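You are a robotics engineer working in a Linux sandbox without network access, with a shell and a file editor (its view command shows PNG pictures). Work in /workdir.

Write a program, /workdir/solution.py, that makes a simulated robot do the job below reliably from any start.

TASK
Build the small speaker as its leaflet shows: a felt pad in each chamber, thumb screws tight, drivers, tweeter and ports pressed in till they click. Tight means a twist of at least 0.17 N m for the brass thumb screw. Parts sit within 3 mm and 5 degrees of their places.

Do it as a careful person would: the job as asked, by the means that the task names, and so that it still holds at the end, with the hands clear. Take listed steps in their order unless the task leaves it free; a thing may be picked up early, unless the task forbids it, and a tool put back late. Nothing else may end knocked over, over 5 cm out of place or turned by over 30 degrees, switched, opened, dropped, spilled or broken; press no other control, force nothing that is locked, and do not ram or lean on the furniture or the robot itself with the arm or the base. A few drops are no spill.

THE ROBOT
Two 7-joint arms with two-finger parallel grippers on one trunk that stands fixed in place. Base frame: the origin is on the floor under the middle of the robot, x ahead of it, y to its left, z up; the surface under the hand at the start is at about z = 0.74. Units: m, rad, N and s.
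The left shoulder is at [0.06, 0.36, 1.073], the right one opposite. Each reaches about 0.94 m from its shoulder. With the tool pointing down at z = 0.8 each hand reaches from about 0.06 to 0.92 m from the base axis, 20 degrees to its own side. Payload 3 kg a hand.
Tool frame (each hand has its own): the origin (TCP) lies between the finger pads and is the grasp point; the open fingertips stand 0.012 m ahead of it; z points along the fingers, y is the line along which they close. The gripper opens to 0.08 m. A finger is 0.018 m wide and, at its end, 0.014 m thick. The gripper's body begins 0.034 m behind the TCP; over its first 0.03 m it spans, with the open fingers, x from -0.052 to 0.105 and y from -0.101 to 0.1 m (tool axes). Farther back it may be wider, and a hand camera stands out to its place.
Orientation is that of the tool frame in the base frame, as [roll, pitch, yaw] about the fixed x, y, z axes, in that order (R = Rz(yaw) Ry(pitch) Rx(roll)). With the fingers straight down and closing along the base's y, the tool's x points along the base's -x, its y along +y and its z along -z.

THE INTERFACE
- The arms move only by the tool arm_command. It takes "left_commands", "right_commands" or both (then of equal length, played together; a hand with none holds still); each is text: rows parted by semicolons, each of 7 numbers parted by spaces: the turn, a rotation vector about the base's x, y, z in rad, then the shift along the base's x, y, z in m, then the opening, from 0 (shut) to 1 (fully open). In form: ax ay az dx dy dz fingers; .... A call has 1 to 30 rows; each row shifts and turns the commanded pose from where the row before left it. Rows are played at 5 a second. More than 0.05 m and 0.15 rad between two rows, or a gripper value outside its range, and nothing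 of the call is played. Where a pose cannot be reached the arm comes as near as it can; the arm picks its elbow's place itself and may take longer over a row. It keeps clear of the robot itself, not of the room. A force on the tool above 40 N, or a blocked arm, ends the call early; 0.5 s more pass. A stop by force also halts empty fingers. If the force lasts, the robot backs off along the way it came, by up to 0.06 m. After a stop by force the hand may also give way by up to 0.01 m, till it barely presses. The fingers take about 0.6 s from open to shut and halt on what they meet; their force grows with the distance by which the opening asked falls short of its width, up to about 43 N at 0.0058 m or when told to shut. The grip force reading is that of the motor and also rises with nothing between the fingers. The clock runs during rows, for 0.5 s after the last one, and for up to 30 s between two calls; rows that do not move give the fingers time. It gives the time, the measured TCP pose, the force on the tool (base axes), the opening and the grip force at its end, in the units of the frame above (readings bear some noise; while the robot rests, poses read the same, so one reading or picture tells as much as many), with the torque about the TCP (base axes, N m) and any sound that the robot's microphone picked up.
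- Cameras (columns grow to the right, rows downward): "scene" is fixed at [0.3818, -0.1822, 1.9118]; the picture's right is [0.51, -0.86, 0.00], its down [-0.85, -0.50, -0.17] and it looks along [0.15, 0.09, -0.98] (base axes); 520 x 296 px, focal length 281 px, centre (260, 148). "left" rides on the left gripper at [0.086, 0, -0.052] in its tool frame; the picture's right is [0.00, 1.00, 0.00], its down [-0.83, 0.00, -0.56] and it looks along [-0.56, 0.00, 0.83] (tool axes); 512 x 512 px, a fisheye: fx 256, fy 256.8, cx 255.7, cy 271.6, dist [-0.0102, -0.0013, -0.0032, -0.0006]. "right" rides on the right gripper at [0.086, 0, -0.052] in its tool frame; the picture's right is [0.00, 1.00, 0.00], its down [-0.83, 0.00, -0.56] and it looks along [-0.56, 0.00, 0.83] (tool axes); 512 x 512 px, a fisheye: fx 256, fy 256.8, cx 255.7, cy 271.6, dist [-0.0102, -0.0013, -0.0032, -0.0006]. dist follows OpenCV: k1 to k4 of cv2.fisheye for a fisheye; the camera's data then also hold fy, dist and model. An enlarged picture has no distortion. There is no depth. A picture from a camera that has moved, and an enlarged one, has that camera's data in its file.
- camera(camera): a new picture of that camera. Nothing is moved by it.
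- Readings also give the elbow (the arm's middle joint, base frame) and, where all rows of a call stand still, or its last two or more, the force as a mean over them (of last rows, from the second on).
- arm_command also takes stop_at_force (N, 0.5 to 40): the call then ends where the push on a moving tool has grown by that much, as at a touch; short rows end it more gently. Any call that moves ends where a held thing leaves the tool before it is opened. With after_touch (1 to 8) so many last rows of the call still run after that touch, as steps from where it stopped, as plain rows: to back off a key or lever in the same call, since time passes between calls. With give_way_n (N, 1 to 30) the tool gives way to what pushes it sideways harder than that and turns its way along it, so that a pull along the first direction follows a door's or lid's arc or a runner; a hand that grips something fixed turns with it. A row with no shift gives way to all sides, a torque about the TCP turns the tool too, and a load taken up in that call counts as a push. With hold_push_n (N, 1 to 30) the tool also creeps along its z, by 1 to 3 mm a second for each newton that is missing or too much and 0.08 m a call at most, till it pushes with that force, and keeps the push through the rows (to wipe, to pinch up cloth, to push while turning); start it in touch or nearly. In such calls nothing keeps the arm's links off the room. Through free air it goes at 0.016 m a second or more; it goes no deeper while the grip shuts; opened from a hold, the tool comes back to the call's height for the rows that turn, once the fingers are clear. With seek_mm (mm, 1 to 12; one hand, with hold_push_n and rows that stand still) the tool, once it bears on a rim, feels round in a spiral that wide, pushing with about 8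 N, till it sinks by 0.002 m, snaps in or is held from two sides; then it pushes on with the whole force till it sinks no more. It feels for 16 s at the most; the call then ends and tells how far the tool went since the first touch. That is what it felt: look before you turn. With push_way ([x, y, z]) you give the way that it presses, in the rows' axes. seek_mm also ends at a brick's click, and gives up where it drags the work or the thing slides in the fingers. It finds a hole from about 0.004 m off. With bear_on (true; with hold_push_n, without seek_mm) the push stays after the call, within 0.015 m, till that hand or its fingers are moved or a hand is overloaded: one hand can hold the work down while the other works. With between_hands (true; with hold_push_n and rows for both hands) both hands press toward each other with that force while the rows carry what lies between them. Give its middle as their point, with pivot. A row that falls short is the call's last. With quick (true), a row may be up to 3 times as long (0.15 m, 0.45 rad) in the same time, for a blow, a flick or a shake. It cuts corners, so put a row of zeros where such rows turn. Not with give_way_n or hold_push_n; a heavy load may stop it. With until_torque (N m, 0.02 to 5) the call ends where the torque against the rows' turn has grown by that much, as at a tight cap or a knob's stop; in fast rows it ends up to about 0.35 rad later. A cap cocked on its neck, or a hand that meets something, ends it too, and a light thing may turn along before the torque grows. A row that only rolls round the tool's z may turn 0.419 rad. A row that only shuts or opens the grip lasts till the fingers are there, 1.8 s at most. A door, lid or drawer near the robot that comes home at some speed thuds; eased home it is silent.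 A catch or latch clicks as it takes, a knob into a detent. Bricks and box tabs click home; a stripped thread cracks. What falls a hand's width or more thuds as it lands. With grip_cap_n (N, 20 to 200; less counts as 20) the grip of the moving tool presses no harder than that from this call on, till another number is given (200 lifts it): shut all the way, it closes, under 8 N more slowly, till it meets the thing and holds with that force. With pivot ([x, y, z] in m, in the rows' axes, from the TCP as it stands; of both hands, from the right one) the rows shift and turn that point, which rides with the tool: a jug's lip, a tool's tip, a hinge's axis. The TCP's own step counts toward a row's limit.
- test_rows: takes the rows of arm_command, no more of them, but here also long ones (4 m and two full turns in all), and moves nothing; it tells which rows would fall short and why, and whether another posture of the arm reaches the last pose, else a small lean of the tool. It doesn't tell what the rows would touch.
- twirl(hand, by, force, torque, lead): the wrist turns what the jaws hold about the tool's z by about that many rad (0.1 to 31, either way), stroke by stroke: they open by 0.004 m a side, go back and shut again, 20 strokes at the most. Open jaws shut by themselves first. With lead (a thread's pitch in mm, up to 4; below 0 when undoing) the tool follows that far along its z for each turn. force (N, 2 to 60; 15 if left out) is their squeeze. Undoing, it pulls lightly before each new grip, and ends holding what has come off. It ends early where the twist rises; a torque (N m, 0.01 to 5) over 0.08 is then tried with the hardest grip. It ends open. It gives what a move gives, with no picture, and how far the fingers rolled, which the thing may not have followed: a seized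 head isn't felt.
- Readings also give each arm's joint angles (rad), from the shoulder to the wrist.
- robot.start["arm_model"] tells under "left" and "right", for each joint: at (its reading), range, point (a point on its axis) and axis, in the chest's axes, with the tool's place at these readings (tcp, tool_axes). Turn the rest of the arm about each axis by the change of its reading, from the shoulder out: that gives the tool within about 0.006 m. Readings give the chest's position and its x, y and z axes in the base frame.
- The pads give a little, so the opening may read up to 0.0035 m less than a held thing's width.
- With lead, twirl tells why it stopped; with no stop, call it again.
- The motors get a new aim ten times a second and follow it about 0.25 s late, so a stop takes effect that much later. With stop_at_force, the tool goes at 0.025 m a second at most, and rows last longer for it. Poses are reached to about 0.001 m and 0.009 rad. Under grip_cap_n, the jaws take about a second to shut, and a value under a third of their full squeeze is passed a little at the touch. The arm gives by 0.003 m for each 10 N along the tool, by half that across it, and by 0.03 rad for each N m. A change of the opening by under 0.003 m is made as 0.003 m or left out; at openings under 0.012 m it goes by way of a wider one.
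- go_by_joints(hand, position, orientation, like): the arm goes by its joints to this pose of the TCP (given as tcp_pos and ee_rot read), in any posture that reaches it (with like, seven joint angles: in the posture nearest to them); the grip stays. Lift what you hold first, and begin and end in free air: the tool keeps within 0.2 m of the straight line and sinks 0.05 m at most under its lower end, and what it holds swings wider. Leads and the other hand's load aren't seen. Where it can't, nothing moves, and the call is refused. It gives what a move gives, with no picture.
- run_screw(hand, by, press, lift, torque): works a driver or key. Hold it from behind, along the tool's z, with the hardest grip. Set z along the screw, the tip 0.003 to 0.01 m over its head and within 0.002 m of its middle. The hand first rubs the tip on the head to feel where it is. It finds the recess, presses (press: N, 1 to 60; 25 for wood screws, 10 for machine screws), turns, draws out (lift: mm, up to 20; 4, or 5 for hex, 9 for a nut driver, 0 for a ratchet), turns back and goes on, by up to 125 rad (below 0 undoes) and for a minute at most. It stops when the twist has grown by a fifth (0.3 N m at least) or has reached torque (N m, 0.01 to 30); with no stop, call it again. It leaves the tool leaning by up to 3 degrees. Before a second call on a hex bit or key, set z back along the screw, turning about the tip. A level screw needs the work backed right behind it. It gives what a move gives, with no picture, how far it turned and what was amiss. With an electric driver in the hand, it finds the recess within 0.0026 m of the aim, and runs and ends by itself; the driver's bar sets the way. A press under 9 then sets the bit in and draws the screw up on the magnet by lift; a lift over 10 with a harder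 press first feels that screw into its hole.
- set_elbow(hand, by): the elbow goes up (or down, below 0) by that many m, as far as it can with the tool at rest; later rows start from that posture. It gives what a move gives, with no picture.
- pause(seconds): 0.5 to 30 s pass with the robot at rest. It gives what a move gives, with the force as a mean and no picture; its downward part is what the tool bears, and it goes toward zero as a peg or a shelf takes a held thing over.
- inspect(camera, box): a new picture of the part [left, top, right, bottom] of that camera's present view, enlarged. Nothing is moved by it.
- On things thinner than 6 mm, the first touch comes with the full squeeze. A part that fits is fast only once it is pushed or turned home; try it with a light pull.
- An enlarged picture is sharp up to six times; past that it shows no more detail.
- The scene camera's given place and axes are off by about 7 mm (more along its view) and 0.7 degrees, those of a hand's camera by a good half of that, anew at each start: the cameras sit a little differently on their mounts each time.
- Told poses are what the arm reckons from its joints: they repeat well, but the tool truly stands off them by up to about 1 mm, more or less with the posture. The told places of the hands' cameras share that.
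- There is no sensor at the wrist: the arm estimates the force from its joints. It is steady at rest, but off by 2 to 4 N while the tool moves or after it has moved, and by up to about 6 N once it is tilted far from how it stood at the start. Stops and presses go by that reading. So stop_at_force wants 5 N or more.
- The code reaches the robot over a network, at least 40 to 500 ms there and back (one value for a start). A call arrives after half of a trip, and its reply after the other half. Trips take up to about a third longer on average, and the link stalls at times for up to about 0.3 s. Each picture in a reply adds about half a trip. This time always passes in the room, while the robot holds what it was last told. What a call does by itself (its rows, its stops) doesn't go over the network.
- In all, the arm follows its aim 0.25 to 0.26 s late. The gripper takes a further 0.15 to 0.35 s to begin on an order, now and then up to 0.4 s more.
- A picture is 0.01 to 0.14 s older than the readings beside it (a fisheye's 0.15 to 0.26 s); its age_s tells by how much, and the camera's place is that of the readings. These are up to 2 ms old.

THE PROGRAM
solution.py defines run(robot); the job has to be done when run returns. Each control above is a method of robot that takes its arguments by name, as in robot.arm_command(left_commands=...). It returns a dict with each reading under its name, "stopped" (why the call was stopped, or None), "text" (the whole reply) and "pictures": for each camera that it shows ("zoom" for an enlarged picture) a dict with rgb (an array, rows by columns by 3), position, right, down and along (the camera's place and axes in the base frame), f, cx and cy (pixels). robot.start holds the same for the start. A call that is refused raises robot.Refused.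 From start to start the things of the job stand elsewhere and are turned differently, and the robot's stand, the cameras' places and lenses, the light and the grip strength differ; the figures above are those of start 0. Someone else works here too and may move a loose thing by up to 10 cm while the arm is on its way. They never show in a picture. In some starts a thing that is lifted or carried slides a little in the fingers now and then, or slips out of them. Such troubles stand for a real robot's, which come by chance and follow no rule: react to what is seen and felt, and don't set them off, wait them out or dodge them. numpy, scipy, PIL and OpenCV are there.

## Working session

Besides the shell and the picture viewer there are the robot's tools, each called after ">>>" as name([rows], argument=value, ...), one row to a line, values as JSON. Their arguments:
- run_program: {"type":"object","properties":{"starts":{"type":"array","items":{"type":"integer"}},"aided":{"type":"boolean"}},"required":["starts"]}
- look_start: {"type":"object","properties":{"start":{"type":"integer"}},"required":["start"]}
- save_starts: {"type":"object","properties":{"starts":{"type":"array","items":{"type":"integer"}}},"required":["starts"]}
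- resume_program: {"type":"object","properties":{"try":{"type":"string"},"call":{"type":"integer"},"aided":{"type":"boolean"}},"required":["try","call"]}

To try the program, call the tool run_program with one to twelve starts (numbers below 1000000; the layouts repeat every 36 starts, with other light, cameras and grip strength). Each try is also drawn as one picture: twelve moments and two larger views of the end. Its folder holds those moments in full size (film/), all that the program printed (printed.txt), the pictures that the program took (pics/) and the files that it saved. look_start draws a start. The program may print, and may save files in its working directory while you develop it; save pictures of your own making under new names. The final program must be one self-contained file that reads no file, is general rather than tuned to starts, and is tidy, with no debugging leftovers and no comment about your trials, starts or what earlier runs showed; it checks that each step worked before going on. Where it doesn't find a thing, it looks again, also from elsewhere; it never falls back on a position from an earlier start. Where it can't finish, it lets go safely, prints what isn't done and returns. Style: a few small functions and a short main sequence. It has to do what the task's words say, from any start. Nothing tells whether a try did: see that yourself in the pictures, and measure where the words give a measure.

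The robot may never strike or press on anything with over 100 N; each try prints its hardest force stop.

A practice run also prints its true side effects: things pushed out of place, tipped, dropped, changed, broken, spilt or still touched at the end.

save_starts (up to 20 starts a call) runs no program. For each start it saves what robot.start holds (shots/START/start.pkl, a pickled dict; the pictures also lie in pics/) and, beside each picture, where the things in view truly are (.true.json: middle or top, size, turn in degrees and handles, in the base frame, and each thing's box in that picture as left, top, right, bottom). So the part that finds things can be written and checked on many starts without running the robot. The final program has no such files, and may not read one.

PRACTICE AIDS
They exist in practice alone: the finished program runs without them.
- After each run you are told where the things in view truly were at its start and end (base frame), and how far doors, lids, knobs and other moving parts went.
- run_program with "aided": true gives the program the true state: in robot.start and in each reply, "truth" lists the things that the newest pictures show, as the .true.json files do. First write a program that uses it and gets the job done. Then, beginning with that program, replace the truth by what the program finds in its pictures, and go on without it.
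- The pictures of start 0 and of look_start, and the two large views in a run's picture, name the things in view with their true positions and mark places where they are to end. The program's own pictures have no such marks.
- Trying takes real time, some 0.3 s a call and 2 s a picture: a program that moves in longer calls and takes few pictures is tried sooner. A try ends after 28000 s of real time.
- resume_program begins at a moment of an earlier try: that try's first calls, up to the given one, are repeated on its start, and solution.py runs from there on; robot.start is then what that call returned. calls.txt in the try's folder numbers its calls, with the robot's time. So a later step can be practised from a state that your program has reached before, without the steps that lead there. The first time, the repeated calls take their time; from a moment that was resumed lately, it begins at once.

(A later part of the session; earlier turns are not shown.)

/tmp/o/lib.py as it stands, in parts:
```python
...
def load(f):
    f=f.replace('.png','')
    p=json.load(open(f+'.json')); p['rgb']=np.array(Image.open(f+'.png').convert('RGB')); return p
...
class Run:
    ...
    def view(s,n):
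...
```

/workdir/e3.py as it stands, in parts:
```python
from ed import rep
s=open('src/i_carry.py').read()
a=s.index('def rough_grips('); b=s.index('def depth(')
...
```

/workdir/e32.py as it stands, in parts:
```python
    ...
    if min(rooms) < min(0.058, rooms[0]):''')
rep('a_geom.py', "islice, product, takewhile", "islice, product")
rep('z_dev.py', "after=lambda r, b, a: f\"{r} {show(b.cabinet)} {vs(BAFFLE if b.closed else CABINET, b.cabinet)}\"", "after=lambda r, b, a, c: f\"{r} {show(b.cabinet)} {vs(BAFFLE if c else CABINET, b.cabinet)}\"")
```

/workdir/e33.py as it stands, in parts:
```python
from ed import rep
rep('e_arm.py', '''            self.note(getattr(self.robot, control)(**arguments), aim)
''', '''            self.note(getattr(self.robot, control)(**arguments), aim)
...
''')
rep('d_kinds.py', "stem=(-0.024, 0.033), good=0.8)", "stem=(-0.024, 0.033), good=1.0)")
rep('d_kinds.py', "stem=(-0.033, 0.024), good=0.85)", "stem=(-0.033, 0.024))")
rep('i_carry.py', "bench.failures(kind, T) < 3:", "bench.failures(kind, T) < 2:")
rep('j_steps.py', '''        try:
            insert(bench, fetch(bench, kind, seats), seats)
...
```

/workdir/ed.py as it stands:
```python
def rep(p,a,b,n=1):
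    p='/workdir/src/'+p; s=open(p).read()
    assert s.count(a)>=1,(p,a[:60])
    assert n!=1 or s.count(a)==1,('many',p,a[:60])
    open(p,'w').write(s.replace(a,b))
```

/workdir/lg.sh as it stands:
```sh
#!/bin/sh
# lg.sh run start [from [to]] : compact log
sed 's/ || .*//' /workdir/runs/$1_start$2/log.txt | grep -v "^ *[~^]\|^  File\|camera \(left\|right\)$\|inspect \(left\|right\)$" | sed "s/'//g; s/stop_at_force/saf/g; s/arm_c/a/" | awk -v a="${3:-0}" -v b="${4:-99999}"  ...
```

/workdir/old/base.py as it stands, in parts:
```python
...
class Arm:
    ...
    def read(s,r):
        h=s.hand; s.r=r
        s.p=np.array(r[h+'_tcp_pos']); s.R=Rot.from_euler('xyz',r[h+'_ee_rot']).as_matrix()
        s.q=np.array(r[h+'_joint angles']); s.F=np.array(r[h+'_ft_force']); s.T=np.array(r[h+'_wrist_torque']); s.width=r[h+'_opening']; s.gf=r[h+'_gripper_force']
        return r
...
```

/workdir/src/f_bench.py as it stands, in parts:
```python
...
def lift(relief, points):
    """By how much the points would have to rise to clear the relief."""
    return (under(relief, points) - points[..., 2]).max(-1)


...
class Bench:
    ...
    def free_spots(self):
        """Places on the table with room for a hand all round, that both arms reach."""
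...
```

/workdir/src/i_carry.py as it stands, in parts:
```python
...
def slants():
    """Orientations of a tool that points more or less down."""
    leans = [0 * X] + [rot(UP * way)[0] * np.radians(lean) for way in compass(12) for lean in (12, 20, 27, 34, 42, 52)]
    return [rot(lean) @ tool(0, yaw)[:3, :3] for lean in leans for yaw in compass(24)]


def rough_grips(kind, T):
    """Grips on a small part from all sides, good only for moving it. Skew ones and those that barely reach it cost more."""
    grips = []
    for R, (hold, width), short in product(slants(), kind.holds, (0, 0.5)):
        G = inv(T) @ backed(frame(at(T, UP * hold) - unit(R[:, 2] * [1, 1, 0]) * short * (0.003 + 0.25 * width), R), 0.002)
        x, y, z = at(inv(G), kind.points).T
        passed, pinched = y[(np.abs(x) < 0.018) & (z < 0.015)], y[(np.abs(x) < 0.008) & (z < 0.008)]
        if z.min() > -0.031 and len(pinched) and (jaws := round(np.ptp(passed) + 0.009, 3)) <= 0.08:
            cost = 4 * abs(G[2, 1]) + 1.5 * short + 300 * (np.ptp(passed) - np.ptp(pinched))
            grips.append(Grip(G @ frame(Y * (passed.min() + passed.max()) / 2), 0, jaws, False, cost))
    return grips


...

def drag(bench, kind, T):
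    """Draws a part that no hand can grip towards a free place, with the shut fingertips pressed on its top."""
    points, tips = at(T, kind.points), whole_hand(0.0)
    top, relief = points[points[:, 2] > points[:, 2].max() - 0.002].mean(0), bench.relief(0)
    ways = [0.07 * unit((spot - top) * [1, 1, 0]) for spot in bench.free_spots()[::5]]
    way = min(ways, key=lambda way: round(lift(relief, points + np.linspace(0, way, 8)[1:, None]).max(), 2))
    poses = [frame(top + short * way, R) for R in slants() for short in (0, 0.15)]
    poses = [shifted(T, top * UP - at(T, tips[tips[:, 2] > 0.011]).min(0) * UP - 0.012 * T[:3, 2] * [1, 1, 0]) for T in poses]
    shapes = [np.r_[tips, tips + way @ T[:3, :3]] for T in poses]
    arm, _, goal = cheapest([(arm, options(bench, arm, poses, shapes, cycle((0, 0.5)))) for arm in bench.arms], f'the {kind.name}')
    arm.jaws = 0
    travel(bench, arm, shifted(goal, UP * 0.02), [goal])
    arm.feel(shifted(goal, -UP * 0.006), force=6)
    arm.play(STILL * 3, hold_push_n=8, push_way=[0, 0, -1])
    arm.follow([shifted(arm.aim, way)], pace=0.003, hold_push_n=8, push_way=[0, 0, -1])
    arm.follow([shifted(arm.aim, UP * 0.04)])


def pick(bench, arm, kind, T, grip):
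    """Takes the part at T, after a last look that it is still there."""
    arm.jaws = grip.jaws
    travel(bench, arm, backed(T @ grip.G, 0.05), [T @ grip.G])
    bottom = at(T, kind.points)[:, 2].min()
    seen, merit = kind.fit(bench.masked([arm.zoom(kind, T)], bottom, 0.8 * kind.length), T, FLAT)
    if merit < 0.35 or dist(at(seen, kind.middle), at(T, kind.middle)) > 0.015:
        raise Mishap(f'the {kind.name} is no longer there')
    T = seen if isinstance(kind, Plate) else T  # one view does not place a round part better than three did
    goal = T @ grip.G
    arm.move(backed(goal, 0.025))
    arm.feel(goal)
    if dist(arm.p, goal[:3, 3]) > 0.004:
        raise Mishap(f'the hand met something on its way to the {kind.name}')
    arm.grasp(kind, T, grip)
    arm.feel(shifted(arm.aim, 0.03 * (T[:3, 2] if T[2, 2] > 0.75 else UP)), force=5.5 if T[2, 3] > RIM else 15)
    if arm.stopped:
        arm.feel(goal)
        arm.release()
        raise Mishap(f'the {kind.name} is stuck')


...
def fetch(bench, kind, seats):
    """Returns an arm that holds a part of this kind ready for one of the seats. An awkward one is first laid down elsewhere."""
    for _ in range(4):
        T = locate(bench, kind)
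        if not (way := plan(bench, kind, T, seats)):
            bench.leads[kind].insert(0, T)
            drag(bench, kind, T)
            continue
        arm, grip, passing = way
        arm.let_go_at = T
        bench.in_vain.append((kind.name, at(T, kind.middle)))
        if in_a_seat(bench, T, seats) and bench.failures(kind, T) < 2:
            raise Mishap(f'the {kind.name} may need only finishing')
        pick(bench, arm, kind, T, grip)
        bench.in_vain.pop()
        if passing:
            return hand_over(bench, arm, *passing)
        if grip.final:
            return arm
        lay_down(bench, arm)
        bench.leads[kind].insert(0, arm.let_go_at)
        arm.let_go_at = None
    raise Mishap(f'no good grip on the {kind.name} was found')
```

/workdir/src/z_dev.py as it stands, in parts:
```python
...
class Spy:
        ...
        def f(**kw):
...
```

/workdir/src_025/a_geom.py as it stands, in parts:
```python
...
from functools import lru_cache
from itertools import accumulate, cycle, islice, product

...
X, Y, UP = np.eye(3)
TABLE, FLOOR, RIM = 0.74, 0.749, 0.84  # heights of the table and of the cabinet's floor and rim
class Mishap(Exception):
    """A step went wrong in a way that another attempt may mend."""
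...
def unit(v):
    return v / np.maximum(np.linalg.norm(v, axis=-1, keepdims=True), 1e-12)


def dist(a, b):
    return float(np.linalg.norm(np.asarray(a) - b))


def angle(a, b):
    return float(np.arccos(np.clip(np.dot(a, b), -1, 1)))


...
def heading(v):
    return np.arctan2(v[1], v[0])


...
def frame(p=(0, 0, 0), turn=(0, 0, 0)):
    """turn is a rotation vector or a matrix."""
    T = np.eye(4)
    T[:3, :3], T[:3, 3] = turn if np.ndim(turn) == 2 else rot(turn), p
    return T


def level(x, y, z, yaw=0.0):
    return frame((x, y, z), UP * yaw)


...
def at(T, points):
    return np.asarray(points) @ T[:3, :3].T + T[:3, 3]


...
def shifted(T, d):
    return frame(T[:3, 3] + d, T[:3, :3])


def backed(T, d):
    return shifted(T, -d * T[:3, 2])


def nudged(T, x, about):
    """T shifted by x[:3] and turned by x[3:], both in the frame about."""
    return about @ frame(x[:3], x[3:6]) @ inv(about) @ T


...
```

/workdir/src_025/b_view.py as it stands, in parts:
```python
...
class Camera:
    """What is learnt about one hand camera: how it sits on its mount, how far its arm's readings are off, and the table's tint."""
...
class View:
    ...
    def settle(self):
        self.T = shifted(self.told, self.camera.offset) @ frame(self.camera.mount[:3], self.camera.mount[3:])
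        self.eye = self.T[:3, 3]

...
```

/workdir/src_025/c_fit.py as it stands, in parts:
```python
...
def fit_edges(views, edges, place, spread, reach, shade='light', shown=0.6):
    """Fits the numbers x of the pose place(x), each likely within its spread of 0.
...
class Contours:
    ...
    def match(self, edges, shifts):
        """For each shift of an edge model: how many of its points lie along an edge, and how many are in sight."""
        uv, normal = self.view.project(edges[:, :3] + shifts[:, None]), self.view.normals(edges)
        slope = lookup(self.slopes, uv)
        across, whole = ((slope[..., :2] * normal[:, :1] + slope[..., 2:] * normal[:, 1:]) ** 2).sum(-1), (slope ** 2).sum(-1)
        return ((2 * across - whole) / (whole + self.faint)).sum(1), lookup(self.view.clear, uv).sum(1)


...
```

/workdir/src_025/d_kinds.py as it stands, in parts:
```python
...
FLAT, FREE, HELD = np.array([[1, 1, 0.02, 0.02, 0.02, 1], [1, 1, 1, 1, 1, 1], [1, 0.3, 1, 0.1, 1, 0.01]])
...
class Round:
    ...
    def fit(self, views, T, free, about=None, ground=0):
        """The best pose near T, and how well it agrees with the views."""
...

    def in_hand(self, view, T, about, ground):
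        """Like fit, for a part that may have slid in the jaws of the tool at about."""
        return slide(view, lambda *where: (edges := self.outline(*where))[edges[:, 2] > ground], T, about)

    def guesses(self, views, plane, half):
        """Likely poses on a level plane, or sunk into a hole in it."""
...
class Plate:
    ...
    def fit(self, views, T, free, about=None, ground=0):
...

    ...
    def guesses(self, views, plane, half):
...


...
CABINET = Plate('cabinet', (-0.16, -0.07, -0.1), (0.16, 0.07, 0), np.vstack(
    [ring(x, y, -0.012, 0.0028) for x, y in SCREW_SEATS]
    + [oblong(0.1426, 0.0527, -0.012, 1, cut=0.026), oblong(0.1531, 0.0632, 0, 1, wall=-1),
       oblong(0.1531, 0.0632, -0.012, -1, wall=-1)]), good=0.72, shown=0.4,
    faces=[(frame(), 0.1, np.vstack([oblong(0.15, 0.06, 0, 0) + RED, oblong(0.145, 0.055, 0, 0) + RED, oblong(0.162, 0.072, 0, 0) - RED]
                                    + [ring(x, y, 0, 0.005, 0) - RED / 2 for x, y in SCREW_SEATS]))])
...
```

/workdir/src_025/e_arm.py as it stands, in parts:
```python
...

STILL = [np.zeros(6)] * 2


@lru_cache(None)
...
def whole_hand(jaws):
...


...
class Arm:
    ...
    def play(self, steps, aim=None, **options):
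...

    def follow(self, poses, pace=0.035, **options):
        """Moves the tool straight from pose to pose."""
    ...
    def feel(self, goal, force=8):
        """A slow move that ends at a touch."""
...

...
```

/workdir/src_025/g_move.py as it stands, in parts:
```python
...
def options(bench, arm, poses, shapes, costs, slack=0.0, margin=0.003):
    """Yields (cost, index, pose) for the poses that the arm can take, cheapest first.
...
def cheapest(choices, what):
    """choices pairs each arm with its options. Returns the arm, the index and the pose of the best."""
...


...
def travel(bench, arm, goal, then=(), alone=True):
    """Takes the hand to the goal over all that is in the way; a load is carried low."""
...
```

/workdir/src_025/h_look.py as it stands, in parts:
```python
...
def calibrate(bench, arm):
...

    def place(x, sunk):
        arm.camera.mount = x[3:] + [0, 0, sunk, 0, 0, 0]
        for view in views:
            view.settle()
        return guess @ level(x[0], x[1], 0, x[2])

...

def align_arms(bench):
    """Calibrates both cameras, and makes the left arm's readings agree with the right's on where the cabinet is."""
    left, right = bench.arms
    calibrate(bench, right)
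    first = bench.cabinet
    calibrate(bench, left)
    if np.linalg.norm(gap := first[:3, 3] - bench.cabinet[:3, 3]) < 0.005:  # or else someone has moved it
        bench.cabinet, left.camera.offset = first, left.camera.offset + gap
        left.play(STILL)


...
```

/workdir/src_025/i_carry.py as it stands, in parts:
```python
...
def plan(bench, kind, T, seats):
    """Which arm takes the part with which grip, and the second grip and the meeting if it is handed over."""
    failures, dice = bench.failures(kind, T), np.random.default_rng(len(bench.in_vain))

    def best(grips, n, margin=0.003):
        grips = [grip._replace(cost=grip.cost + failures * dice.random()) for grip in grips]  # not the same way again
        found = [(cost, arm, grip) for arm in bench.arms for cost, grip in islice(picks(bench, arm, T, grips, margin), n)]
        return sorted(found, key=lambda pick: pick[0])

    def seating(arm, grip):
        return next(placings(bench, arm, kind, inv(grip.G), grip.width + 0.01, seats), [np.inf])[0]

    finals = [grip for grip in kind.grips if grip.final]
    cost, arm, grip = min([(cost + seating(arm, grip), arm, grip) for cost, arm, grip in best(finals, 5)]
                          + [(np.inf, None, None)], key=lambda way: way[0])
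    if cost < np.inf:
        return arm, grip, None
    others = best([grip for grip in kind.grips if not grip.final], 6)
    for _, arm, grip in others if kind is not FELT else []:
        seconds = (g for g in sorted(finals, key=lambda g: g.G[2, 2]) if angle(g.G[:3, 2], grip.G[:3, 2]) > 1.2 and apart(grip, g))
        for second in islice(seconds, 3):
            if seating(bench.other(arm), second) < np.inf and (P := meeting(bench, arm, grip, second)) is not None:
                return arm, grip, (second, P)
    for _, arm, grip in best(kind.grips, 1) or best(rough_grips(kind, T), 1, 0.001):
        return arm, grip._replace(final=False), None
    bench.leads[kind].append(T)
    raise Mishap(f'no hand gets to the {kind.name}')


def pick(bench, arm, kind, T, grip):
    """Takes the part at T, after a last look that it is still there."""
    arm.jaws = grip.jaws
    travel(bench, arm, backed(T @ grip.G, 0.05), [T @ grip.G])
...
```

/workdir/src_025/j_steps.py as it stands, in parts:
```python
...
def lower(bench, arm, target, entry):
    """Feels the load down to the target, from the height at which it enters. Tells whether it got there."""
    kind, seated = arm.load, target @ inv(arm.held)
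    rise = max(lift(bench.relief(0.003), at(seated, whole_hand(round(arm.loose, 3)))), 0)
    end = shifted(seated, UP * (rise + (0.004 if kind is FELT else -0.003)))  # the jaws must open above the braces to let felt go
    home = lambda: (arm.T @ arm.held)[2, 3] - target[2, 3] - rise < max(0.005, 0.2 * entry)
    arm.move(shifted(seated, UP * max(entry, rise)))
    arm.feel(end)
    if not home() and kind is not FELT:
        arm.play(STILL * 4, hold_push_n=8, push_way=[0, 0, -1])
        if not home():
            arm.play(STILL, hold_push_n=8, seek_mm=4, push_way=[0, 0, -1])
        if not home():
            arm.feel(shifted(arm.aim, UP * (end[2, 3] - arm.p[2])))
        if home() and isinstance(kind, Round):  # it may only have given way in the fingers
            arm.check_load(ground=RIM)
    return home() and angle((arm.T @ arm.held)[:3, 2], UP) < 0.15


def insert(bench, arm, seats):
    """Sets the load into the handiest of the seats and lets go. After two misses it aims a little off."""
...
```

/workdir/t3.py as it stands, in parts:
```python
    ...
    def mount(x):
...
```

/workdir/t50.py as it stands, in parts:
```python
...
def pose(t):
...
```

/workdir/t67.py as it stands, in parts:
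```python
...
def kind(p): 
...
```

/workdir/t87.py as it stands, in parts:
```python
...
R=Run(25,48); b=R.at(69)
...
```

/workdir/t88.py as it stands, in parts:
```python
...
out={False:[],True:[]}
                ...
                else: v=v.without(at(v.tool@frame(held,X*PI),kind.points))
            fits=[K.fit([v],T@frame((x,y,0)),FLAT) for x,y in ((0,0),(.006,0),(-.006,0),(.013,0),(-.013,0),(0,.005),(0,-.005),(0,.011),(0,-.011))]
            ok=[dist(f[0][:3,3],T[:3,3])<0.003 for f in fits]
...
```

```bash
cd /workdir; W=220 ./lg.sh 028 12 | tail -n +3
```

```text
  #3 a30 t122.8 L p[0.32,0.4,1.3001] F[-0.1,0.0,1.1] w0.08 q7 -0.307  
  #4 a2 t124.2 L p[0.3201,0.4,1.299] F[-0.4,0.2,1.3] w0.08 q7 -0.309  
  #5 a23 t130.0 R p[0.8442,-0.2646,0.9376] F[0.9,-1.2,-0.1] w0.08 q7 0.26  
  #7 a6 t133.4 R p[0.814,-0.1947,0.9383] F[2.5,-2.2,-0.3] w0.08 q7 0.382  
  #9 a13 t138.3 R p[0.8142,-0.295,0.938] F[-0.2,-0.5,0.2] w0.08 q7 0.276  
< search 3s port 1.25 [ 0.915 -0.237  0.757] t83 | 0.85 [ 0.849 -0.343  0.785] t40 | 0.66 [ 0.75  -0.023  0.792] t83 | 0.58 [0.716 0.053 0.792] t83 | 0.44 [ 0.731 -0.089  0.792] t83 | 0.09 [ 0.917 -0.235  0.767] t8
< locate 5s [ 0.9153 -0.237   0.7575] yaw 148.3 tilt 83 
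< plan 1s right final False w 0 lean 27 cam -133
> drag 
  #11 a18 t150.8 R p[0.915,-0.2386,0.8093] F[0.5,-0.9,0.2] w0.0 q7 -0.82  
  #12 a10 t154.0 R p[0.9155,-0.2386,0.7871] F[1.4,-0.9,2.1] w0.0 q7 -0.843 {saf: 6} [stopped in row 10 (right hand): TOUCH]
  #13 a6 t156.2 R p[0.9165,-0.2399,0.7869] F[-1.2,-1.8,7.4] w0.0 q7 -0.85 {hold_push_n: 8,push_way: [0,0,-1]} 
  #14 a25 t162.3 R p[0.8478,-0.2396,0.758] F[5.7,-0.8,8.1] w0.0 q7 -0.665 {hold_push_n: 8,push_way: [0,0,-1]} 
  #15 a3 t163.9 R p[0.8463,-0.2384,0.7927] F[0.5,-0.9,-1.1] w0.0 q7 -0.641  
  #16 a17 t168.6 R p[0.8447,-0.2689,0.9381] F[0.4,-1.3,0.4] w0.0 q7 0.218  
  #18 a6 t172.1 R p[0.8147,-0.1991,0.9389] F[1.0,-1.7,-0.2] w0.0 q7 0.349  
  #20 a13 t177.0 R p[0.8151,-0.2988,0.9383] F[-0.7,-3.9,0.0] w0.0 q7 0.227  
< search 3s port 1.20 [ 0.904 -0.232  0.74 ] t180 | 0.58 [0.718 0.062 0.792] t83 | 0.56 [ 0.749 -0.003  0.775] t180 | 0.56 [ 0.851 -0.38   0.757] t83 | 0.43 [ 0.73  -0.093  0.792] t83 | -0.14 [ 0.751 -0.015  0.789] t0
< locate 4s [ 0.9042 -0.2325  0.74  ] yaw 180.0 tilt 180 
< plan 1s right final False w 0.024 lean 30 cam -135 meet [ 0.42  -0.02   0.915] giver lean 75 cam 90 taker lean 75 cam -15
> drag 
  #22 a14 t187.0 R p[0.8978,-0.2371,0.8272] F[2.0,-1.1,1.4] w0.0 q7 -0.316  
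  #23 a10 t189.8 R p[0.8985,-0.2372,0.807] F[0.6,-1.1,3.2] w0.0 q7 -0.328 {saf: 6} [stopped in row 9 (right hand): TOUCH]
  #24 a6 t192.1 R p[0.8986,-0.237,0.8069] F[-1.2,-1.6,8.1] w0.0 q7 -0.33 {hold_push_n: 8,push_way: [0,0,-1]} 
  #25 a25 t198.1 R p[0.8282,-0.2372,0.7789] F[2.1,-2.2,3.2] w0.0 q7 -0.225 {hold_push_n: 8,push_way: [0,0,-1]} 
  #26 a3 t199.8 R p[0.828,-0.2369,0.8175] F[0.8,-1.0,0.0] w0.0 q7 -0.22  
  #27 a14 t203.8 R p[0.8098,-0.232,0.9374] F[0.7,-0.2,-0.6] w0.0 q7 0.298  
  #29 a5 t207.3 R p[0.8301,-0.2019,0.9369] F[-1.4,-3.3,0.5] w0.0 q7 0.307  
  #31 a14 t212.3 R p[0.8302,-0.3028,0.9367] F[0.6,-2.0,1.4] w0.0 q7 0.19  
< search 3s port 1.13 [ 0.875 -0.239  0.757] t83 | 0.81 [ 0.851 -0.344  0.782] t35 | 0.75 [0.713 0.053 0.792] t83 | 0.46 [ 0.747 -0.008  0.775] t180 | 0.45 [ 0.731 -0.091  0.792] t83 | -0.10 [ 0.75  -0.015  0.789] t0
< locate 4s [ 0.8748 -0.2392  0.7575] yaw -0.0 tilt 83 
< plan 2s right final False w 0 lean 12 cam 180
```

```bash
cd /workdir; python3 - <<'E'
from ed import rep
rep('i_carry.py','kind.holds, (0, 0.5)):','kind.holds, (0, 0.005, 0.01)):')
rep('i_carry.py','* short * (0.003 + 0.25 * width), R), 0.002)','* short, R), 0.002)')
rep('i_carry.py','for R, (hold, width), short in','for R, (hold, _), short in')
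rep('i_carry.py','1.5 * short + 300','150 * short + 300')
s=open('src/i_carry.py').read()
a=s.index('def drag('); b=s.index('def pick(bench')
s=s[:a]+'''def drag(bench, kind, T):
    """Draws a part that no hand can grip towards a free place, with the shut fingertips pressed on its top."""
    points, shut, relief = at(T, kind.points), whole_hand(0), bench.relief(0)
    top = points[points[:, 2] > points[:, 2].max() - 0.002].mean(0)
    ways = [0.07 * unit((spot - top) * [1, 1, 0]) for spot in bench.free_spots()[::5]]
    way = min(ways, key=lambda way: round(lift(relief, points + np.linspace(0, way, 8)[1:, None]).max(), 2))
    poses = [backed(frame(top + UP * (np.abs(R[2, :2]) @ (0.009, 0.014)), R), 0.012) for R in slants()]
    shapes = [np.r_[shut, shut + way @ pose[:3, :3]] for pose in poses]
    arm, _, goal = cheapest([(arm, options(bench, arm, poses, shapes, repeat(0))) for arm in bench.arms], f'the {kind.name}')
    arm.jaws = 0
    travel(bench, arm, shifted(goal, UP * 0.02), [goal])
    arm.feel(shifted(goal, -UP * 0.006), force=6)
    arm.play(STILL * 3, **PUSH_DOWN)
    arm.follow([shifted(arm.aim, way)], pace=0.003, **PUSH_DOWN)
    arm.follow([shifted(arm.aim, UP * 0.04)])


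'''+s[b:]
open('src/i_carry.py','w').write(s)
rep('i_carry.py','''            bench.leads[kind].insert(0, T)
            drag(bench, kind, T)
            continue
''','''            bench.leads[kind].append(T)
            if T[2, 3] > RIM - 0.03:
                raise Mishap(f'no hand gets to the {kind.name}')
            drag(bench, kind, T)
            bench.leads[kind].reverse()
            continue
''')
rep('e_arm.py','STILL = [np.zeros(6)] * 2\n','STILL = [np.zeros(6)] * 2\nPUSH_DOWN = dict(hold_push_n=8, push_way=[0, 0, -1])\n')
rep('j_steps.py','arm.play(STILL * 4, hold_push_n=8, push_way=[0, 0, -1])','arm.play(STILL * 4, **PUSH_DOWN)')
rep('j_steps.py','arm.play(STILL, hold_push_n=8, seek_mm=4, push_way=[0, 0, -1])','arm.play(STILL, seek_mm=4, **PUSH_DOWN)')
rep('a_geom.py','islice, product','islice, product, repeat')
E
python3 t50.py 10 11 12; python3 t87.py; grep -h "^< calibrate\|^!! calibrate" runs/02[45]*/log.txt | sed 's/^< calibrate //; s/yaw.*\[err/err/; s/true tilt.*//' | cut -c1-150 | head -60
```

```text
10 pad r0.859 yaw-53: NONE | screw r0.799 yaw-126: r pass lean15 w0.671
11 tube r0.868 yaw6: NONE
12 screw r0.429 yaw107: l relay lean30 w0.513 | tweeter r0.796 yaw155: r final lean10 w0.683 | tube r0.888 yaw105: r rough lean27 w0.711 jaws0.042 mid[-23, -9, 19] 2s
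29 left [0.518 0.045 1.021] cam 175.0 [-5.4 -6.1 -1. ] 89.8 1.0 0.225
31 left [0.61  0.106 1.021] cam 72.0 [-4.8  2.8 -1.4] 89.7 0.99 0.226
33 left [0.651 0.009 1.02 ] cam -25.0 [ 3.4  1.1 -1. ] 89.8 1.0 0.225
64 left [0.517 0.047 1.02 ] cam 175.0 [-5.4 -5.8 -1.1] 89.9 1.0 0.252
67 left [0.609 0.105 1.021] cam 72.0 [-4.7  2.9 -1.5] 89.7 1.0 0.223
69 left [0.651 0.008 1.022] cam -25.0 [ 3.7  1.5 -1.2] 89.9 1.0 0.221
53 right [ 0.556 -0.026  1.022] cam -118.0 [ 0.5 -0.  -3.4] 89.9 1.0 0.178
55 right [0.536 0.081 1.022] cam 140.0 [ 0.4 -0.  -3.1] 89.7 1.0 0.19
60 right [0.64  0.084 1.021] cam 42.0 [ 0.1 -0.8 -3.4] 89.8 0.98 0.172
[('small speaker cabinet', [0.589, 0.04, 0.79])]
{'position': [0.6508, 0.0084, 1.0215], 'right': [-0.4307, -0.9025, 0.0031], 'down': [-0.7469, 0.3584, 0.5602], 'along': [-0.5066, 0.239, -0.8284], 'f': 256.0, 'cx': 255.7, 'cy': 271.6, 'fy': 256.8, 'dist': [-0.0102, -0.0013, -0.0032, -0.0006], 'model': 'fisheye', 'age_s': 0.221}
3s right [-0.0002  0.0027 -0.0056  0.0028  0.0009  0.0011] [0.5522 0.1113 0.84  ] err [-0.8 -0.7 -0. ] 
3s left [-0.0003 -0.0006  0.0029  0.0028 -0.0025  0.0001] [0.5526 0.1093 0.84  ] err [-0.4 -2.7 -0. ] 
4s right [ 0.0001 -0.0006 -0.0048  0.0003  0.0019  0.0025] [ 0.5794 -0.0105  0.84  ] err [-0.6 -0.5 -0. ] 
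3s left [ 0.0024  0.0033  0.0084  0.0038  0.001  -0.0028] [ 0.5826 -0.0101  0.84  ] err [ 2.6 -0.1 -0. ] 
3s right [ 0.0007  0.0022 -0.0041  0.0006  0.0066  0.0026] [0.5928 0.0652 0.84  ] err [-0.2 -0.8 -0. ] 
4s left [-0.0015 -0.0013 -0.0044 -0.0004  0.0034  0.0021] [0.5909 0.0644 0.84  ] err [-2.1 -1.6 -0. ] 
3s right [-0.0006  0.0003  0.0023  0.0017  0.0026 -0.0002] [0.5959 0.0548 0.84  ] err [-0.1 -0.2  0. ] 
3s left [-0.0028 -0.0017  0.0002 -0.0037 -0.0032 -0.0028] [0.5939 0.0557 0.84  ] err [-2.1  0.7  0. ] 
3s right [-0.0025 -0.0004 -0.0075 -0.0018  0.0081  0.002 ] [0.5692 0.0483 0.84  ] err [0.2 1.3 0. ] 
4s left [-0.0028 -0.0014 -0.0035  0.0005  0.0005  0.0009] [0.5693 0.0479 0.84  ] err [0.3 0.9 0. ] 
4s right [-0.0036 -0.0037 -0.0048  0.0028  0.0038 -0.0009] [0.5069 0.1423 0.84  ] err [-0.1  0.3 -0. ] 
4s left [ 0.0059 -0.0019 -0.0026 -0.0028  0.0029  0.0018] [0.5055 0.1426 0.84  ] err [-1.5  0.6 -0. ] 
3s right [ 0.0004  0.0004 -0.001  -0.0002  0.0028 -0.0014] [0.5961 0.0736 0.84  ] err [0.1 0.6 0. ] 
3s left [ 0.0006 -0.0013  0.0016 -0.0021  0.0011  0.0013] [0.594  0.0721 0.84  ] err [-2.  -0.9  0. ] 
4s right [ 0.003   0.0032 -0.0029 -0.0038  0.0047 -0.0002] [0.4276 0.0106 0.84  ] err [-1.4 -0.4 -0. ] 
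4s left [ 0.0002 -0.0011  0.0025 -0.0052  0.0027  0.0013] [0.4292 0.0088 0.84  ] err [ 0.2 -2.2 -0. ] 
4s right [-0.0011  0.0012 -0.0042  0.0021  0.002   0.0064] [0.4487 0.0571 0.84  ] err [-0.3  0.1 -0. ] 
3s left [-0.0007  0.0045  0.0022  0.003   0.0008  0.0006] [0.4488 0.0592 0.84  ] err [-0.2  2.2 -0. ] 
4s right [ 0.0047  0.0021  0.0003  0.0058 -0.0064  0.0038] [0.4342 0.1118 0.84  ] err [ 0.2 -0.2 -0. ] 
4s left [-0.0022  0.0015 -0.0023 -0.003   0.0005  0.0008] [0.436  0.1126 0.84  ] err [ 2.   0.6 -0. ] 
3s right [ 0.0022  0.0021 -0.0023 -0.0002 -0.0056 -0.0024] [0.4902 0.1047 0.84  ] err [0.2 0.7 0. ] 
3s left [-0.0029  0.0002 -0.0016  0.0009  0.003   0.0016] [0.4882 0.1055 0.84  ] err [-1.8  1.5  0. ] 
4s right [-0.0022  0.0009 -0.0082  0.0003  0.0055  0.0066] [0.5406 0.0811 0.84  ] err [-0.4  0.1 -0. ] 
3s left [ 0.0019 -0.0014  0.0031  0.0006  0.0021  0.0012] [0.539  0.0811 0.84  ] err [-2.   0.1 -0. ] 
4s right [ 0.0009 -0.0001  0.0032 -0.0006  0.0037  0.0021] [0.6392 0.0065 0.84  ] err [ 0.2  0.5 -0. ] 
4s left [-0.0006  0.0017  0.0054 -0.0025 -0.0035 -0.0017] [0.6386 0.0079 0.84  ] err [-0.4  1.9 -0. ] 
4s right [-0.001   0.0002 -0.0002 -0.0011  0.0001 -0.0006] [0.5522 0.1111 0.84  ] err [-0.8 -0.9 -0. ] 
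4s left [-0.0011 -0.0009  0.0024 -0.0002 -0.0012 -0.0015] [0.5528 0.1097 0.84  ] err [-0.2 -2.3 -0. ] 
4s right [ 0.     -0.0002 -0.0067  0.0005 -0.002   0.0146] [0.4392 0.057  0.84  ] err [ 0.2  0.  -0. ] 
4s left [ 0.0006  0.0018  0.0089 -0.0032  0.001   0.0013] [0.437  0.0561 0.84  ] err [-2.  -0.9 -0. ] 
3s right [ 0.0004 -0.0001  0.0044  0.0025 -0.0004 -0.0029] [0.4286 0.0111 0.84  ] err [-0.4  0.1 -0. ] 
4s left [ 0.0007  0.0013 -0.0039  0.0003 -0.0043 -0.0008] [0.4291 0.0127 0.84  ] err [ 0.1  1.7 -0. ] 
4s right [ 0.0005  0.0004  0.0015  0.0052 -0.0078 -0.003 ] [0.432  0.1116 0.84  ] err [-2.  -0.4 -0. ] 
4s left [-0.0005  0.0044  0.0031  0.0072  0.0034  0.0029] [0.435  0.1097 0.84  ] err [ 1.  -2.3 -0. ] 
4s right [-0.0006  0.0005  0.0082  0.008  -0.0012 -0.0006] [0.443  0.0082 0.84  ] err [ 1.  -0.8 -0. ] 
4s left [ 0.0002  0.0062 -0.0026  0.0003 -0.0052 -0.0031] [0.4439 0.0092 0.84  ] err [ 1.9  0.2 -0. ] 
4s right [ 0.0003  0.0016  0.0068  0.0052 -0.0031  0.0003] [0.4421 0.0484 0.84  ] err [ 0.1  0.4 -0. ] 
4s left [-0.0011  0.0012  0.0001  0.0097 -0.0001 -0.0009] [0.4411 0.049  0.84  ] err [-0.9  1.  -0. ] 
3s right [ 0.0021  0.0013 -0.0029 -0.001  -0.0081 -0.005 ] [0.5892 0.0399 0.84  ] err [ 0.2 -0.1 -0. ] 
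4s left [-0.002  -0.0013 -0.0015 -0.0054  0.0002 -0.0026] [0.5825 0.0438 0.84  ] err [-6.5  3.8 -0. ] 
6s right [ 0.002   0.0011 -0.003  -0.0023 -0.0075 -0.0069] [0.5893 0.0398 0.84  ] err [ 0.3 -0.2 -0. ] 
4s left [-0.0018 -0.0008 -0.0015 -0.0037 -0.0018  0.003 ] [0.5827 0.0439 0.84  ] err [-6.3  3.9 -0. ] 
4s right [-0.0039  0.0016  0.0009 -0.0073 -0.004  -0.0029] [ 0.5797 -0.0099  0.84  ] err [-0.3  0.1  0. ] 
4s left [-0.0014  0.0014 -0.      0.0001 -0.0015 -0.0025] [ 0.5785 -0.01    0.84  ] err [-1.5  0.  -0. ] 
4s right [ 0.0006  0.0023  0.001   0.0008 -0.0043 -0.004 ] [0.5954 0.0547 0.84  ] err [-0.6 -0.3  0. ] 
4s left [-0.0016 -0.0032  0.0015  0.0006  0.0026  0.0018] [0.5937 0.055  0.84  ] err [-2.3 -0.  -0. ] 
4s right [ 0.0018 -0.0004 -0.0038 -0.0044  0.0046  0.0029] [0.5931 0.0143 0.84  ] err [-0.9  0.3 -0. ] 
4s left [ 0.0027 -0.0017  0.0025  0.0004 -0.0012  0.0002] [0.5924 0.0144 0.84  ] err [-1.6  0.4 -0. ] 
4s right [ 0.0018 -0.0018  0.0123 -0.0016 -0.0029 -0.0063] [0.569 0.048 0.84 ] err [ 0.  1. -0.] 
4s left [-0.0014  0.0034 -0.0071  0.0009 -0.0038 -0.0031] [0.5674 0.0478 0.84  ] err [-1.6  0.8 -0. ] 
```

```bash
cd /workdir; cat > t90.py <<'E'
from lib import *
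def cases(runs):
    for d in sorted(x for r in runs for x in glob.glob(f'runs/{r:03d}_start*')):
        run,s=int(d[5:8]),int(d.split('start')[1])
        if not glob.glob(d+'/state_[0-9]*'): continue
        R=Run(run,s); cams=[]
        for l in R.log:
            if m:=re.match(r'  #(\d+) camera',l): cams.append(int(m[1]))
            if m:=re.match(r'< calibrate \S+ (\w+) \[.*?\] \[(.*?)\] yaw (\S+) tilt \d+ \[err \[(.*?)\]',l):
                yield R,f'{run}/{s}{m[1][0]}',cams[-3:],np.array(m[2].split(),float)-np.array(m[4].split(),float)/1000
rng=np.random.default_rng(0)
for R,name,ks,true in cases(map(int,sys.argv[2:])):
    views=[R.view(k) for k in ks]; cam=Camera(); cam.wood=views[0].camera.wood
    extra=np.r_[rng.normal(0,float(sys.argv[1]),3),0,0,0]
    for v in views: v.camera=cam; v.told=v.told@frame(extra[:3]); v.settle()
    guess=next(CABINET.guesses(views,level(*true[:2],TABLE),0.14))
    def place(x,shift):
        cam.mount=x[3:]+np.r_[shift,0,0,0]
        for v in views: v.settle()
        return guess@level(x[0],x[1],0,x[2])
    spread=[0.02,0.02,0.05,0.004,0.004,0.008,0.004,0.004,0.004]; out=[]; t0=time.time()
    for shift in sorted(product((0,.005,-.005),(0,.005,-.005),(0,-.007,.007,-.013,.013)),key=np.linalg.norm):
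        x,sh=fit_edges(views,CABINET.edges,lambda x:place(x,shift),spread,0.006); e=dist(place(x,shift)[:2,3],true[:2]); out.append((sh,e))
        if sh>0.93: break
    sh,e=max(out); print(name,f'n{len(out)} {sh:.2f} e{e*1000:.1f} g{dist(guess[:2,3],true[:2])*1000:.0f}',f'false {max([s for s,e in out if e>.004],default=0):.2f}' if len(out)>1 else '',end=' | ',flush=True)
E
(python3 t90.py 0 24 25 > o1.txt &  python3 t90.py 0.003 24 25 > o2.txt; wait); cat o1.txt; echo; echo; cat o2.txt
```

```text
24/1r n1 1.00 e1.1 g0  | 24/1l n1 1.00 e2.7 g2  | 24/13r n1 0.98 e0.7 g4  | 24/13l n1 0.99 e2.6 g2  | 24/14r n1 0.99 e0.8 g3  | 24/14l n1 0.99 e2.7 g3  | 24/15r n1 1.00 e0.2 g0  | 24/15l n1 0.99 e2.2 g2  | 24/17r n1 0.99 e1.4 g4  | 24/17l n1 0.99 e0.9 g0  | 24/3r n1 0.99 e0.4 g4  | 24/3l n1 1.00 e1.6 g4  | 24/4r n1 0.99 e0.6 g0  | 24/4l n1 0.99 e2.2 g2  | 24/5r n2 1.00 e1.4 g4 false 0.72 | 24/5l n1 1.00 e2.2 g2  | 24/6r n1 0.99 e0.3 g2  | 24/6l n1 0.99 e2.2 g4  | 24/7r n1 0.97 e0.3 g2  | 24/7l n1 0.99 e2.1 g3  | 24/8r n1 0.99 e0.8 g2  | 24/8l n1 1.00 e2.4 g3  | 24/9r n1 0.99 e0.4 g2  | 24/9l n1 1.00 e2.0 g2  | 25/36r n1 0.99 e0.5 g0  | 25/36l n1 1.00 e2.0 g4  | 25/37r n1 1.00 e1.2 g0  | 25/37l n1 1.00 e2.3 g2  | 25/38r n1 0.98 e0.2 g2  | 25/38l n1 0.99 e2.2 g2  | 25/41r n1 0.98 e0.4 g0  | 25/41l n1 1.00 e1.7 g2  | 25/43r n1 0.97 e2.0 g0  | 25/43l n1 1.00 e2.5 g0  | 25/46r n1 0.99 e1.3 g2  | 25/46l n1 1.00 e1.9 g3  | 25/47r n1 1.00 e0.4 g3  | 25/47l n1 1.00 e1.4 g3  | 25/48r n1 1.00 e0.2 g0  | 25/48l n2 1.00 e2.2 g4 false 0.74 | 25/48r n1 0.99 e0.4 g0  | 25/48l n2 1.00 e2.0 g4 false 0.74 | 25/49r n1 0.97 e0.5 g4  | 25/49l n1 0.99 e1.5 g2  | 25/51r n1 0.99 e0.7 g2  | 25/51l n1 0.98 e2.3 g2  | 25/52r n1 1.00 e1.0 g2  | 25/52l n1 0.97 e1.6 g2  | 25/53r n7 0.98 e1.0 g9 false 0.55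 | 25/53l n1 0.98 e1.8 g3  | 

24/1r n1 1.00 e1.1 g0  | 24/1l n1 1.00 e2.7 g2  | 24/13r n1 0.98 e0.7 g4  | 24/13l n45 0.72 e5.8 g6 false 0.72 | 24/14r n45 0.67 e4.5 g8 false 0.67 | 24/14l n1 0.99 e2.7 g2  | 24/15r n1 1.00 e0.2 g0  | 24/15l n5 0.99 e2.2 g3 false 0.71 | 24/17r n1 0.99 e1.3 g2  | 24/17l n1 0.99 e0.9 g0  | 24/3r n1 0.99 e0.4 g3  | 24/3l n1 1.00 e1.6 g2  | 24/4r n1 0.99 e0.6 g0  | 24/4l n1 0.99 e2.2 g2  | 24/5r n1 1.00 e1.4 g4  | 24/5l n1 1.00 e2.2 g4  | 24/6r n1 0.99 e0.3 g2  | 24/6l n1 0.99 e2.2 g4  | 24/7r n4 0.97 e0.3 g6 false 0.67 | 24/7l n2 0.99 e2.1 g4 false 0.69 | 24/8r n1 0.99 e0.8 g0  | 24/8l n1 1.00 e2.4 g3  | 24/9r n5 0.99 e0.4 g2 false 0.47 | 24/9l n4 1.00 e2.0 g8 false 0.66 | 25/36r n1 0.99 e0.5 g0  | 25/36l n1 1.00 e2.0 g4  | 25/37r n1 1.00 e1.2 g3  | 25/37l n1 1.00 e2.3 g2  | 25/38r n1 0.98 e0.2 g4  | 25/38l n2 0.99 e2.2 g2 false 0.00 | 25/41r n1 0.98 e0.4 g6  | 25/41l n1 1.00 e1.7 g3  | 25/43r n1 0.97 e2.0 g2  | 25/43l n1 1.00 e2.5 g0  | 25/46r n1 0.99 e1.3 g2  | 25/46l n2 1.00 e1.9 g3 false 0.00 | 25/47r n1 1.00 e0.4 g4  | 25/47l n1 1.00 e1.4 g3  | 25/48r n1 1.00 e0.2 g0  | 25/48l n1 1.00 e2.2 g2  | 25/48r n1 0.99 e0.4 g0  | 25/48l n45 0.75 e7.4 g9 false 0.75 | 25/49r n1 0.98 e0.4 g4  | 25/49l n1 0.99 e1.5 g2  | 25/51r n1 0.99 e0.7 g0  | 25/51l n3 0.98 e2.3 g2 false 0.00 | 25/52r n45 0.68 e1.6 g6 false 0.66 | 25/52l n1 0.97 e1.6 g2  | 25/53r n45 0.63 e9.5 g15 false 0.63 | 25/53l n1 0.98 e1.8 g3  | 
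```

```bash
cd /workdir; python3 - <<'E'
from ed import rep
rep('d_kinds.py','''    def in_hand(self, view, T, about, ground):
        moves = [0 * HELD] + [way * size * np.eye(6)[k] for k, size in ((0, 0.006), (2, 0.006), (4, 0.2)) for way in (1, -1)]
        fits = [self.fit([view], nudged(T, move, about), HELD, about) for move in moves]
        return max(fits, key=lambda fit: fit[1] + 0.06 * (fit is fits[0]))
''','''    def fit_near(self, views, T, free=FLAT):
        """Like fit, but also from beside T, since one edge is easily taken for the next. A far fit counts for less."""
        fits, steps = [], np.linspace(-0.014, 0.014, 5)
        for shift in sorted(product(steps, steps, [0]), key=np.linalg.norm):
            seen, merit = self.fit(views, T @ frame(shift), free)
            fits.append((seen, merit - 5 * max(dist(seen[:2, 3], T[:2, 3]) - 0.003, 0)))
            if fits[-1][1] > 0.9:
                break
        return max(fits, key=lambda fit: fit[1])

    def in_hand(self, view, T, about, ground):
        moves = [0 * HELD] + [way * size * np.eye(6)[k] for k, size in ((0, 0.006), (2, 0.006), (4, 0.2)) for way in (1, -1)]
        fits = [self.fit([view], nudged(T, move, about), HELD, about) for move in moves]
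        return max(((seen, merit - 8 * max(dist(seen[:3, 3], T[:3, 3]) - 0.006, 0) - 0.3 * angle(seen[:3, 2], T[:3, 2]))
                    for seen, merit in fits), key=lambda fit: fit[1])
''')
s=open('t90.py').read()
s=s[:s.index('    def place')]+'''    t0=time.time()
    alone=[CABINET.fit_near([v],guess,FLAT*[1,1,50,1,1,1]) for v in views]
    rough=np.linalg.lstsq(np.vstack([np.c_[X,Y,-v.T[:3,:3]] for v in views]),np.concatenate([T[:3,3]-guess[:3,3] for T,_ in alone]),rcond=None)[0]
    g=frame(guess[:3,3]+np.r_[rough[:2],0],max(alone,key=lambda f:f[1])[0][:3,:3]); g=level(*g[:3,3],heading(g[:3,0]))
    def place(x):
        cam.mount=x[3:]+np.r_[rough[2:],0,0,0]
        for v in views: v.settle()
        return g@level(x[0],x[1],0,x[2])
    spread=[0.02,0.02,0.05,0.004,0.004,0.008,0.004,0.004,0.004]
    x,sh=fit_edges(views,CABINET.edges,place,spread,0.005); e=dist(place(x)[:2,3],true[:2])
    print(name,f'{sh:.2f} e{e*1000:.1f}',f'g{dist(guess[:2,3],true[:2])*1000:.0f} {[round(float(m),2) for _,m in alone]} {time.time()-t0:.0f}s' if sh<0.93 or min(m for _,m in alone)<0.85 else '',end='| ',flush=True)
'''
open('t91.py','w').write(s)
E
(python3 t91.py 0 24 25 > o1.txt &  python3 t91.py 0.003 24 25 > o2.txt; wait); cat o1.txt; echo; echo; cat o2.txt
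```

```text
24/1r 1.00 e1.1 | 24/1l 1.00 e2.7 | 24/13r 0.98 e0.7 | 24/13l 0.99 e2.6 | 24/14r 0.99 e0.8 | 24/14l 0.99 e2.7 | 24/15r 1.00 e0.2 | 24/15l 0.99 e2.2 | 24/17r 0.99 e1.4 | 24/17l 0.99 e0.9 | 24/3r 0.99 e0.4 | 24/3l 1.00 e1.6 | 24/4r 1.00 e0.6 | 24/4l 0.99 e2.2 | 24/5r 1.00 e1.4 | 24/5l 1.00 e2.2 | 24/6r 0.99 e0.3 | 24/6l 0.99 e2.2 | 24/7r 0.97 e0.3 | 24/7l 0.99 e2.1 | 24/8r 0.99 e0.8 | 24/8l 1.00 e2.4 | 24/9r 0.99 e0.4 | 24/9l 1.00 e2.0 | 25/36r 0.99 e0.5 | 25/36l 1.00 e2.0 | 25/37r 1.00 e1.2 | 25/37l 1.00 e2.3 | 25/38r 0.98 e0.2 | 25/38l 0.99 e2.2 | 25/41r 0.98 e0.4 | 25/41l 1.00 e1.7 | 25/43r 0.97 e2.0 | 25/43l 1.00 e2.5 | 25/46r 0.99 e1.3 | 25/46l 1.00 e1.9 | 25/47r 1.00 e0.4 | 25/47l 1.00 e1.4 | 25/48r 1.00 e0.2 | 25/48l 1.00 e2.2 | 25/48r 0.99 e0.4 | 25/48l 1.00 e2.0 | 25/49r 0.98 e0.4 | 25/49l 0.99 e1.5 | 25/51r 0.99 e0.7 | 25/51l 0.98 e2.3 | 25/52r 1.00 e1.0 | 25/52l 0.97 e1.6 | 25/53r 0.98 e1.0 g9 [0.94, 0.7, 0.98] 3s| 25/53l 0.98 e1.8 | 

24/1r 1.00 e1.1 | 24/1l 1.00 e2.7 | 24/13r 0.98 e0.7 | 24/13l 0.99 e2.6 | 24/14r 0.99 e0.8 | 24/14l 0.99 e2.7 | 24/15r 1.00 e0.2 | 24/15l 0.99 e2.2 | 24/17r 0.99 e1.4 | 24/17l 0.99 e0.9 | 24/3r 0.99 e0.4 | 24/3l 1.00 e1.6 | 24/4r 0.99 e0.6 | 24/4l 0.99 e2.2 | 24/5r 1.00 e1.4 | 24/5l 1.00 e2.2 | 24/6r 0.99 e0.3 | 24/6l 0.99 e2.2 | 24/7r 0.97 e0.3 | 24/7l 0.99 e2.1 | 24/8r 0.99 e0.8 g0 [0.67, 0.99, 0.6] 4s| 24/8l 1.00 e2.4 | 24/9r 0.99 e0.4 | 24/9l 1.00 e2.0 | 25/36r 0.99 e0.5 | 25/36l 1.00 e2.0 | 25/37r 1.00 e1.2 | 25/37l 1.00 e2.3 | 25/38r 0.98 e0.2 | 25/38l 0.99 e2.2 | 25/41r 0.98 e0.4 | 25/41l 1.00 e1.7 | 25/43r 0.97 e2.0 | 25/43l 1.00 e2.5 | 25/46r 0.99 e1.3 | 25/46l 1.00 e1.9 g3 [0.98, 1.0, 0.65] 2s| 25/47r 1.00 e0.4 | 25/47l 1.00 e1.4 | 25/48r 1.00 e0.2 g0 [0.99, 1.0, 0.71] 2s| 25/48l 1.00 e2.2 | 25/48r 0.99 e0.4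 | 25/48l 1.00 e2.0 | 25/49r 0.98 e0.4 | 25/49l 0.99 e1.5 | 25/51r 0.99 e0.7 | 25/51l 0.98 e2.3 | 25/52r 1.00 e1.0 | 25/52l 0.97 e1.6 | 25/53r 0.56 e9.2 g15 [0.67, 0.78, 0.52] 4s| 25/53l 0.98 e1.8 g3 [0.96, 0.61, 0.98] 2s| 
```

```bash
cd /workdir; python3 - <<'E'
s=open('src/h_look.py').read()
a=s.index('    def place(x, sunk):'); b=s.index('def align_arms')
s=s[:a].rstrip('\n')+'''
    fits = [CABINET.fit_near([view], guess, FLAT + np.eye(6)[2]) for view in views]
    rough = np.linalg.lstsq(np.vstack([np.c_[X, Y, -view.T[:3, :3]] for view in views]),
                            np.concatenate([T[:3, 3] - UP * RIM for T, _ in fits]), rcond=None)[0]
    yaw, shift = heading(max(fits, key=lambda fit: fit[1])[0][:3, 0]), arm.camera.mount[:3] + rough[2:]

    def place(x):
        arm.camera.mount = x[3:] + [*shift, 0, 0, 0]
        for view in views:
            view.settle()
        return level(*rough[:2] + x[:2], RIM, yaw + x[2])

    x, share = fit_edges(views, CABINET.edges, place, [0.02, 0.02, 0.05, 0.004, 0.004, 0.008, 0.004, 0.004, 0.004], 0.005)
    bench.cabinet = place(x)
    if share < 0.85:
        raise Mishap('the cabinet was not made out')


'''+s[b:]
open('src/h_look.py','w').write(s)
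s=open('t88.py').read()
s=s[:s.index('            fits=[K.fit')]+'''            if not closed and n%2: continue
            a,m0=K.fit_near([v],T); sh=rng.uniform(-.03,.03,2)*rng.random(); c,m1=K.fit_near([v],T@level(*sh,0,rng.normal(0,.02)))
            out[closed].append((m0,dist(a[:3,3],T[:3,3]),m1,dist(c[:3,3],T[:3,3]),np.linalg.norm(sh),f'{s}/{last}/{kind.name[:4]}{phase}'))
pickle.dump(out,open(f'sight{sys.argv[1][-2:]}.pkl','wb'))
'''
open('t92.py','w').write(s.replace('out={','rng=np.random.default_rng(1); out={'))
E
grep -n "CABINET.good\|good=0.72" src/*.py; time (python3 t92.py 25/36 25/38 25/47 25/52 25/51 & python3 t92.py 25/41 25/43 25/37 25/53 25/49; wait)
cat > t93.py <<'E'
import pickle,glob,numpy as np
for c in (False,True):
    v=[x for f in glob.glob('sight*.pkl') for x in pickle.load(open(f,'rb'))[c]]; A=np.array([x[:-1] for x in v])
    print('closed' if c else 'open',len(v),'unmoved merit',np.percentile(A[:,0],[0,5,25,50]).round(2),'wrong',[(x[-1],round(x[0],2),round(x[1]*1e3)) for x in v if x[1]>.003])
    ok=A[:,3]<.003; print('  moved right',ok.sum(),np.percentile(A[ok,2],[0,5,25,50]).round(2),'wrong',sorted([(round(float(x[2]),2),x[-1],round(x[3]*1e3),round(x[4]*1e3)) for x in v if x[3]>.003])[::-1][:14])
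E
python3 t93.py
```

```text
src/d_kinds.py:150:       oblong(0.1531, 0.0632, -0.012, -1, wall=-1)]), good=0.72, shown=0.4,
open 40 unmoved merit [0.85 0.9  0.93 0.95] wrong []
  moved right 36 [0.8  0.83 0.88 0.91] wrong [(0.5, '47/82/bracf', 7, 23), (0.45, '47/168/baffi', 14, 27), (0.45, '37/83/bracf', 8, 23), (0.33, '41/121/felti', 22, 21)]
closed 52 unmoved merit [0.55 0.62 0.77 0.88] wrong []
  moved right 44 [0.54 0.6  0.73 0.84] wrong [(0.51, '49/544/portf', 6, 28), (0.45, '53/436/drivi', 27, 26), (0.45, '51/607/portf', 41, 28), (0.34, '38/421/drivi', 5, 21), (0.27, '49/439/drivi', 5, 26), (0.26, '51/476/drivf', 7, 26), (0.26, '38/365/thumi', 4, 27), (0.22, '43/293/thumf', 4, 27)]
real	1m1.488s
user	2m0.324s
sys	0m0.551s
```

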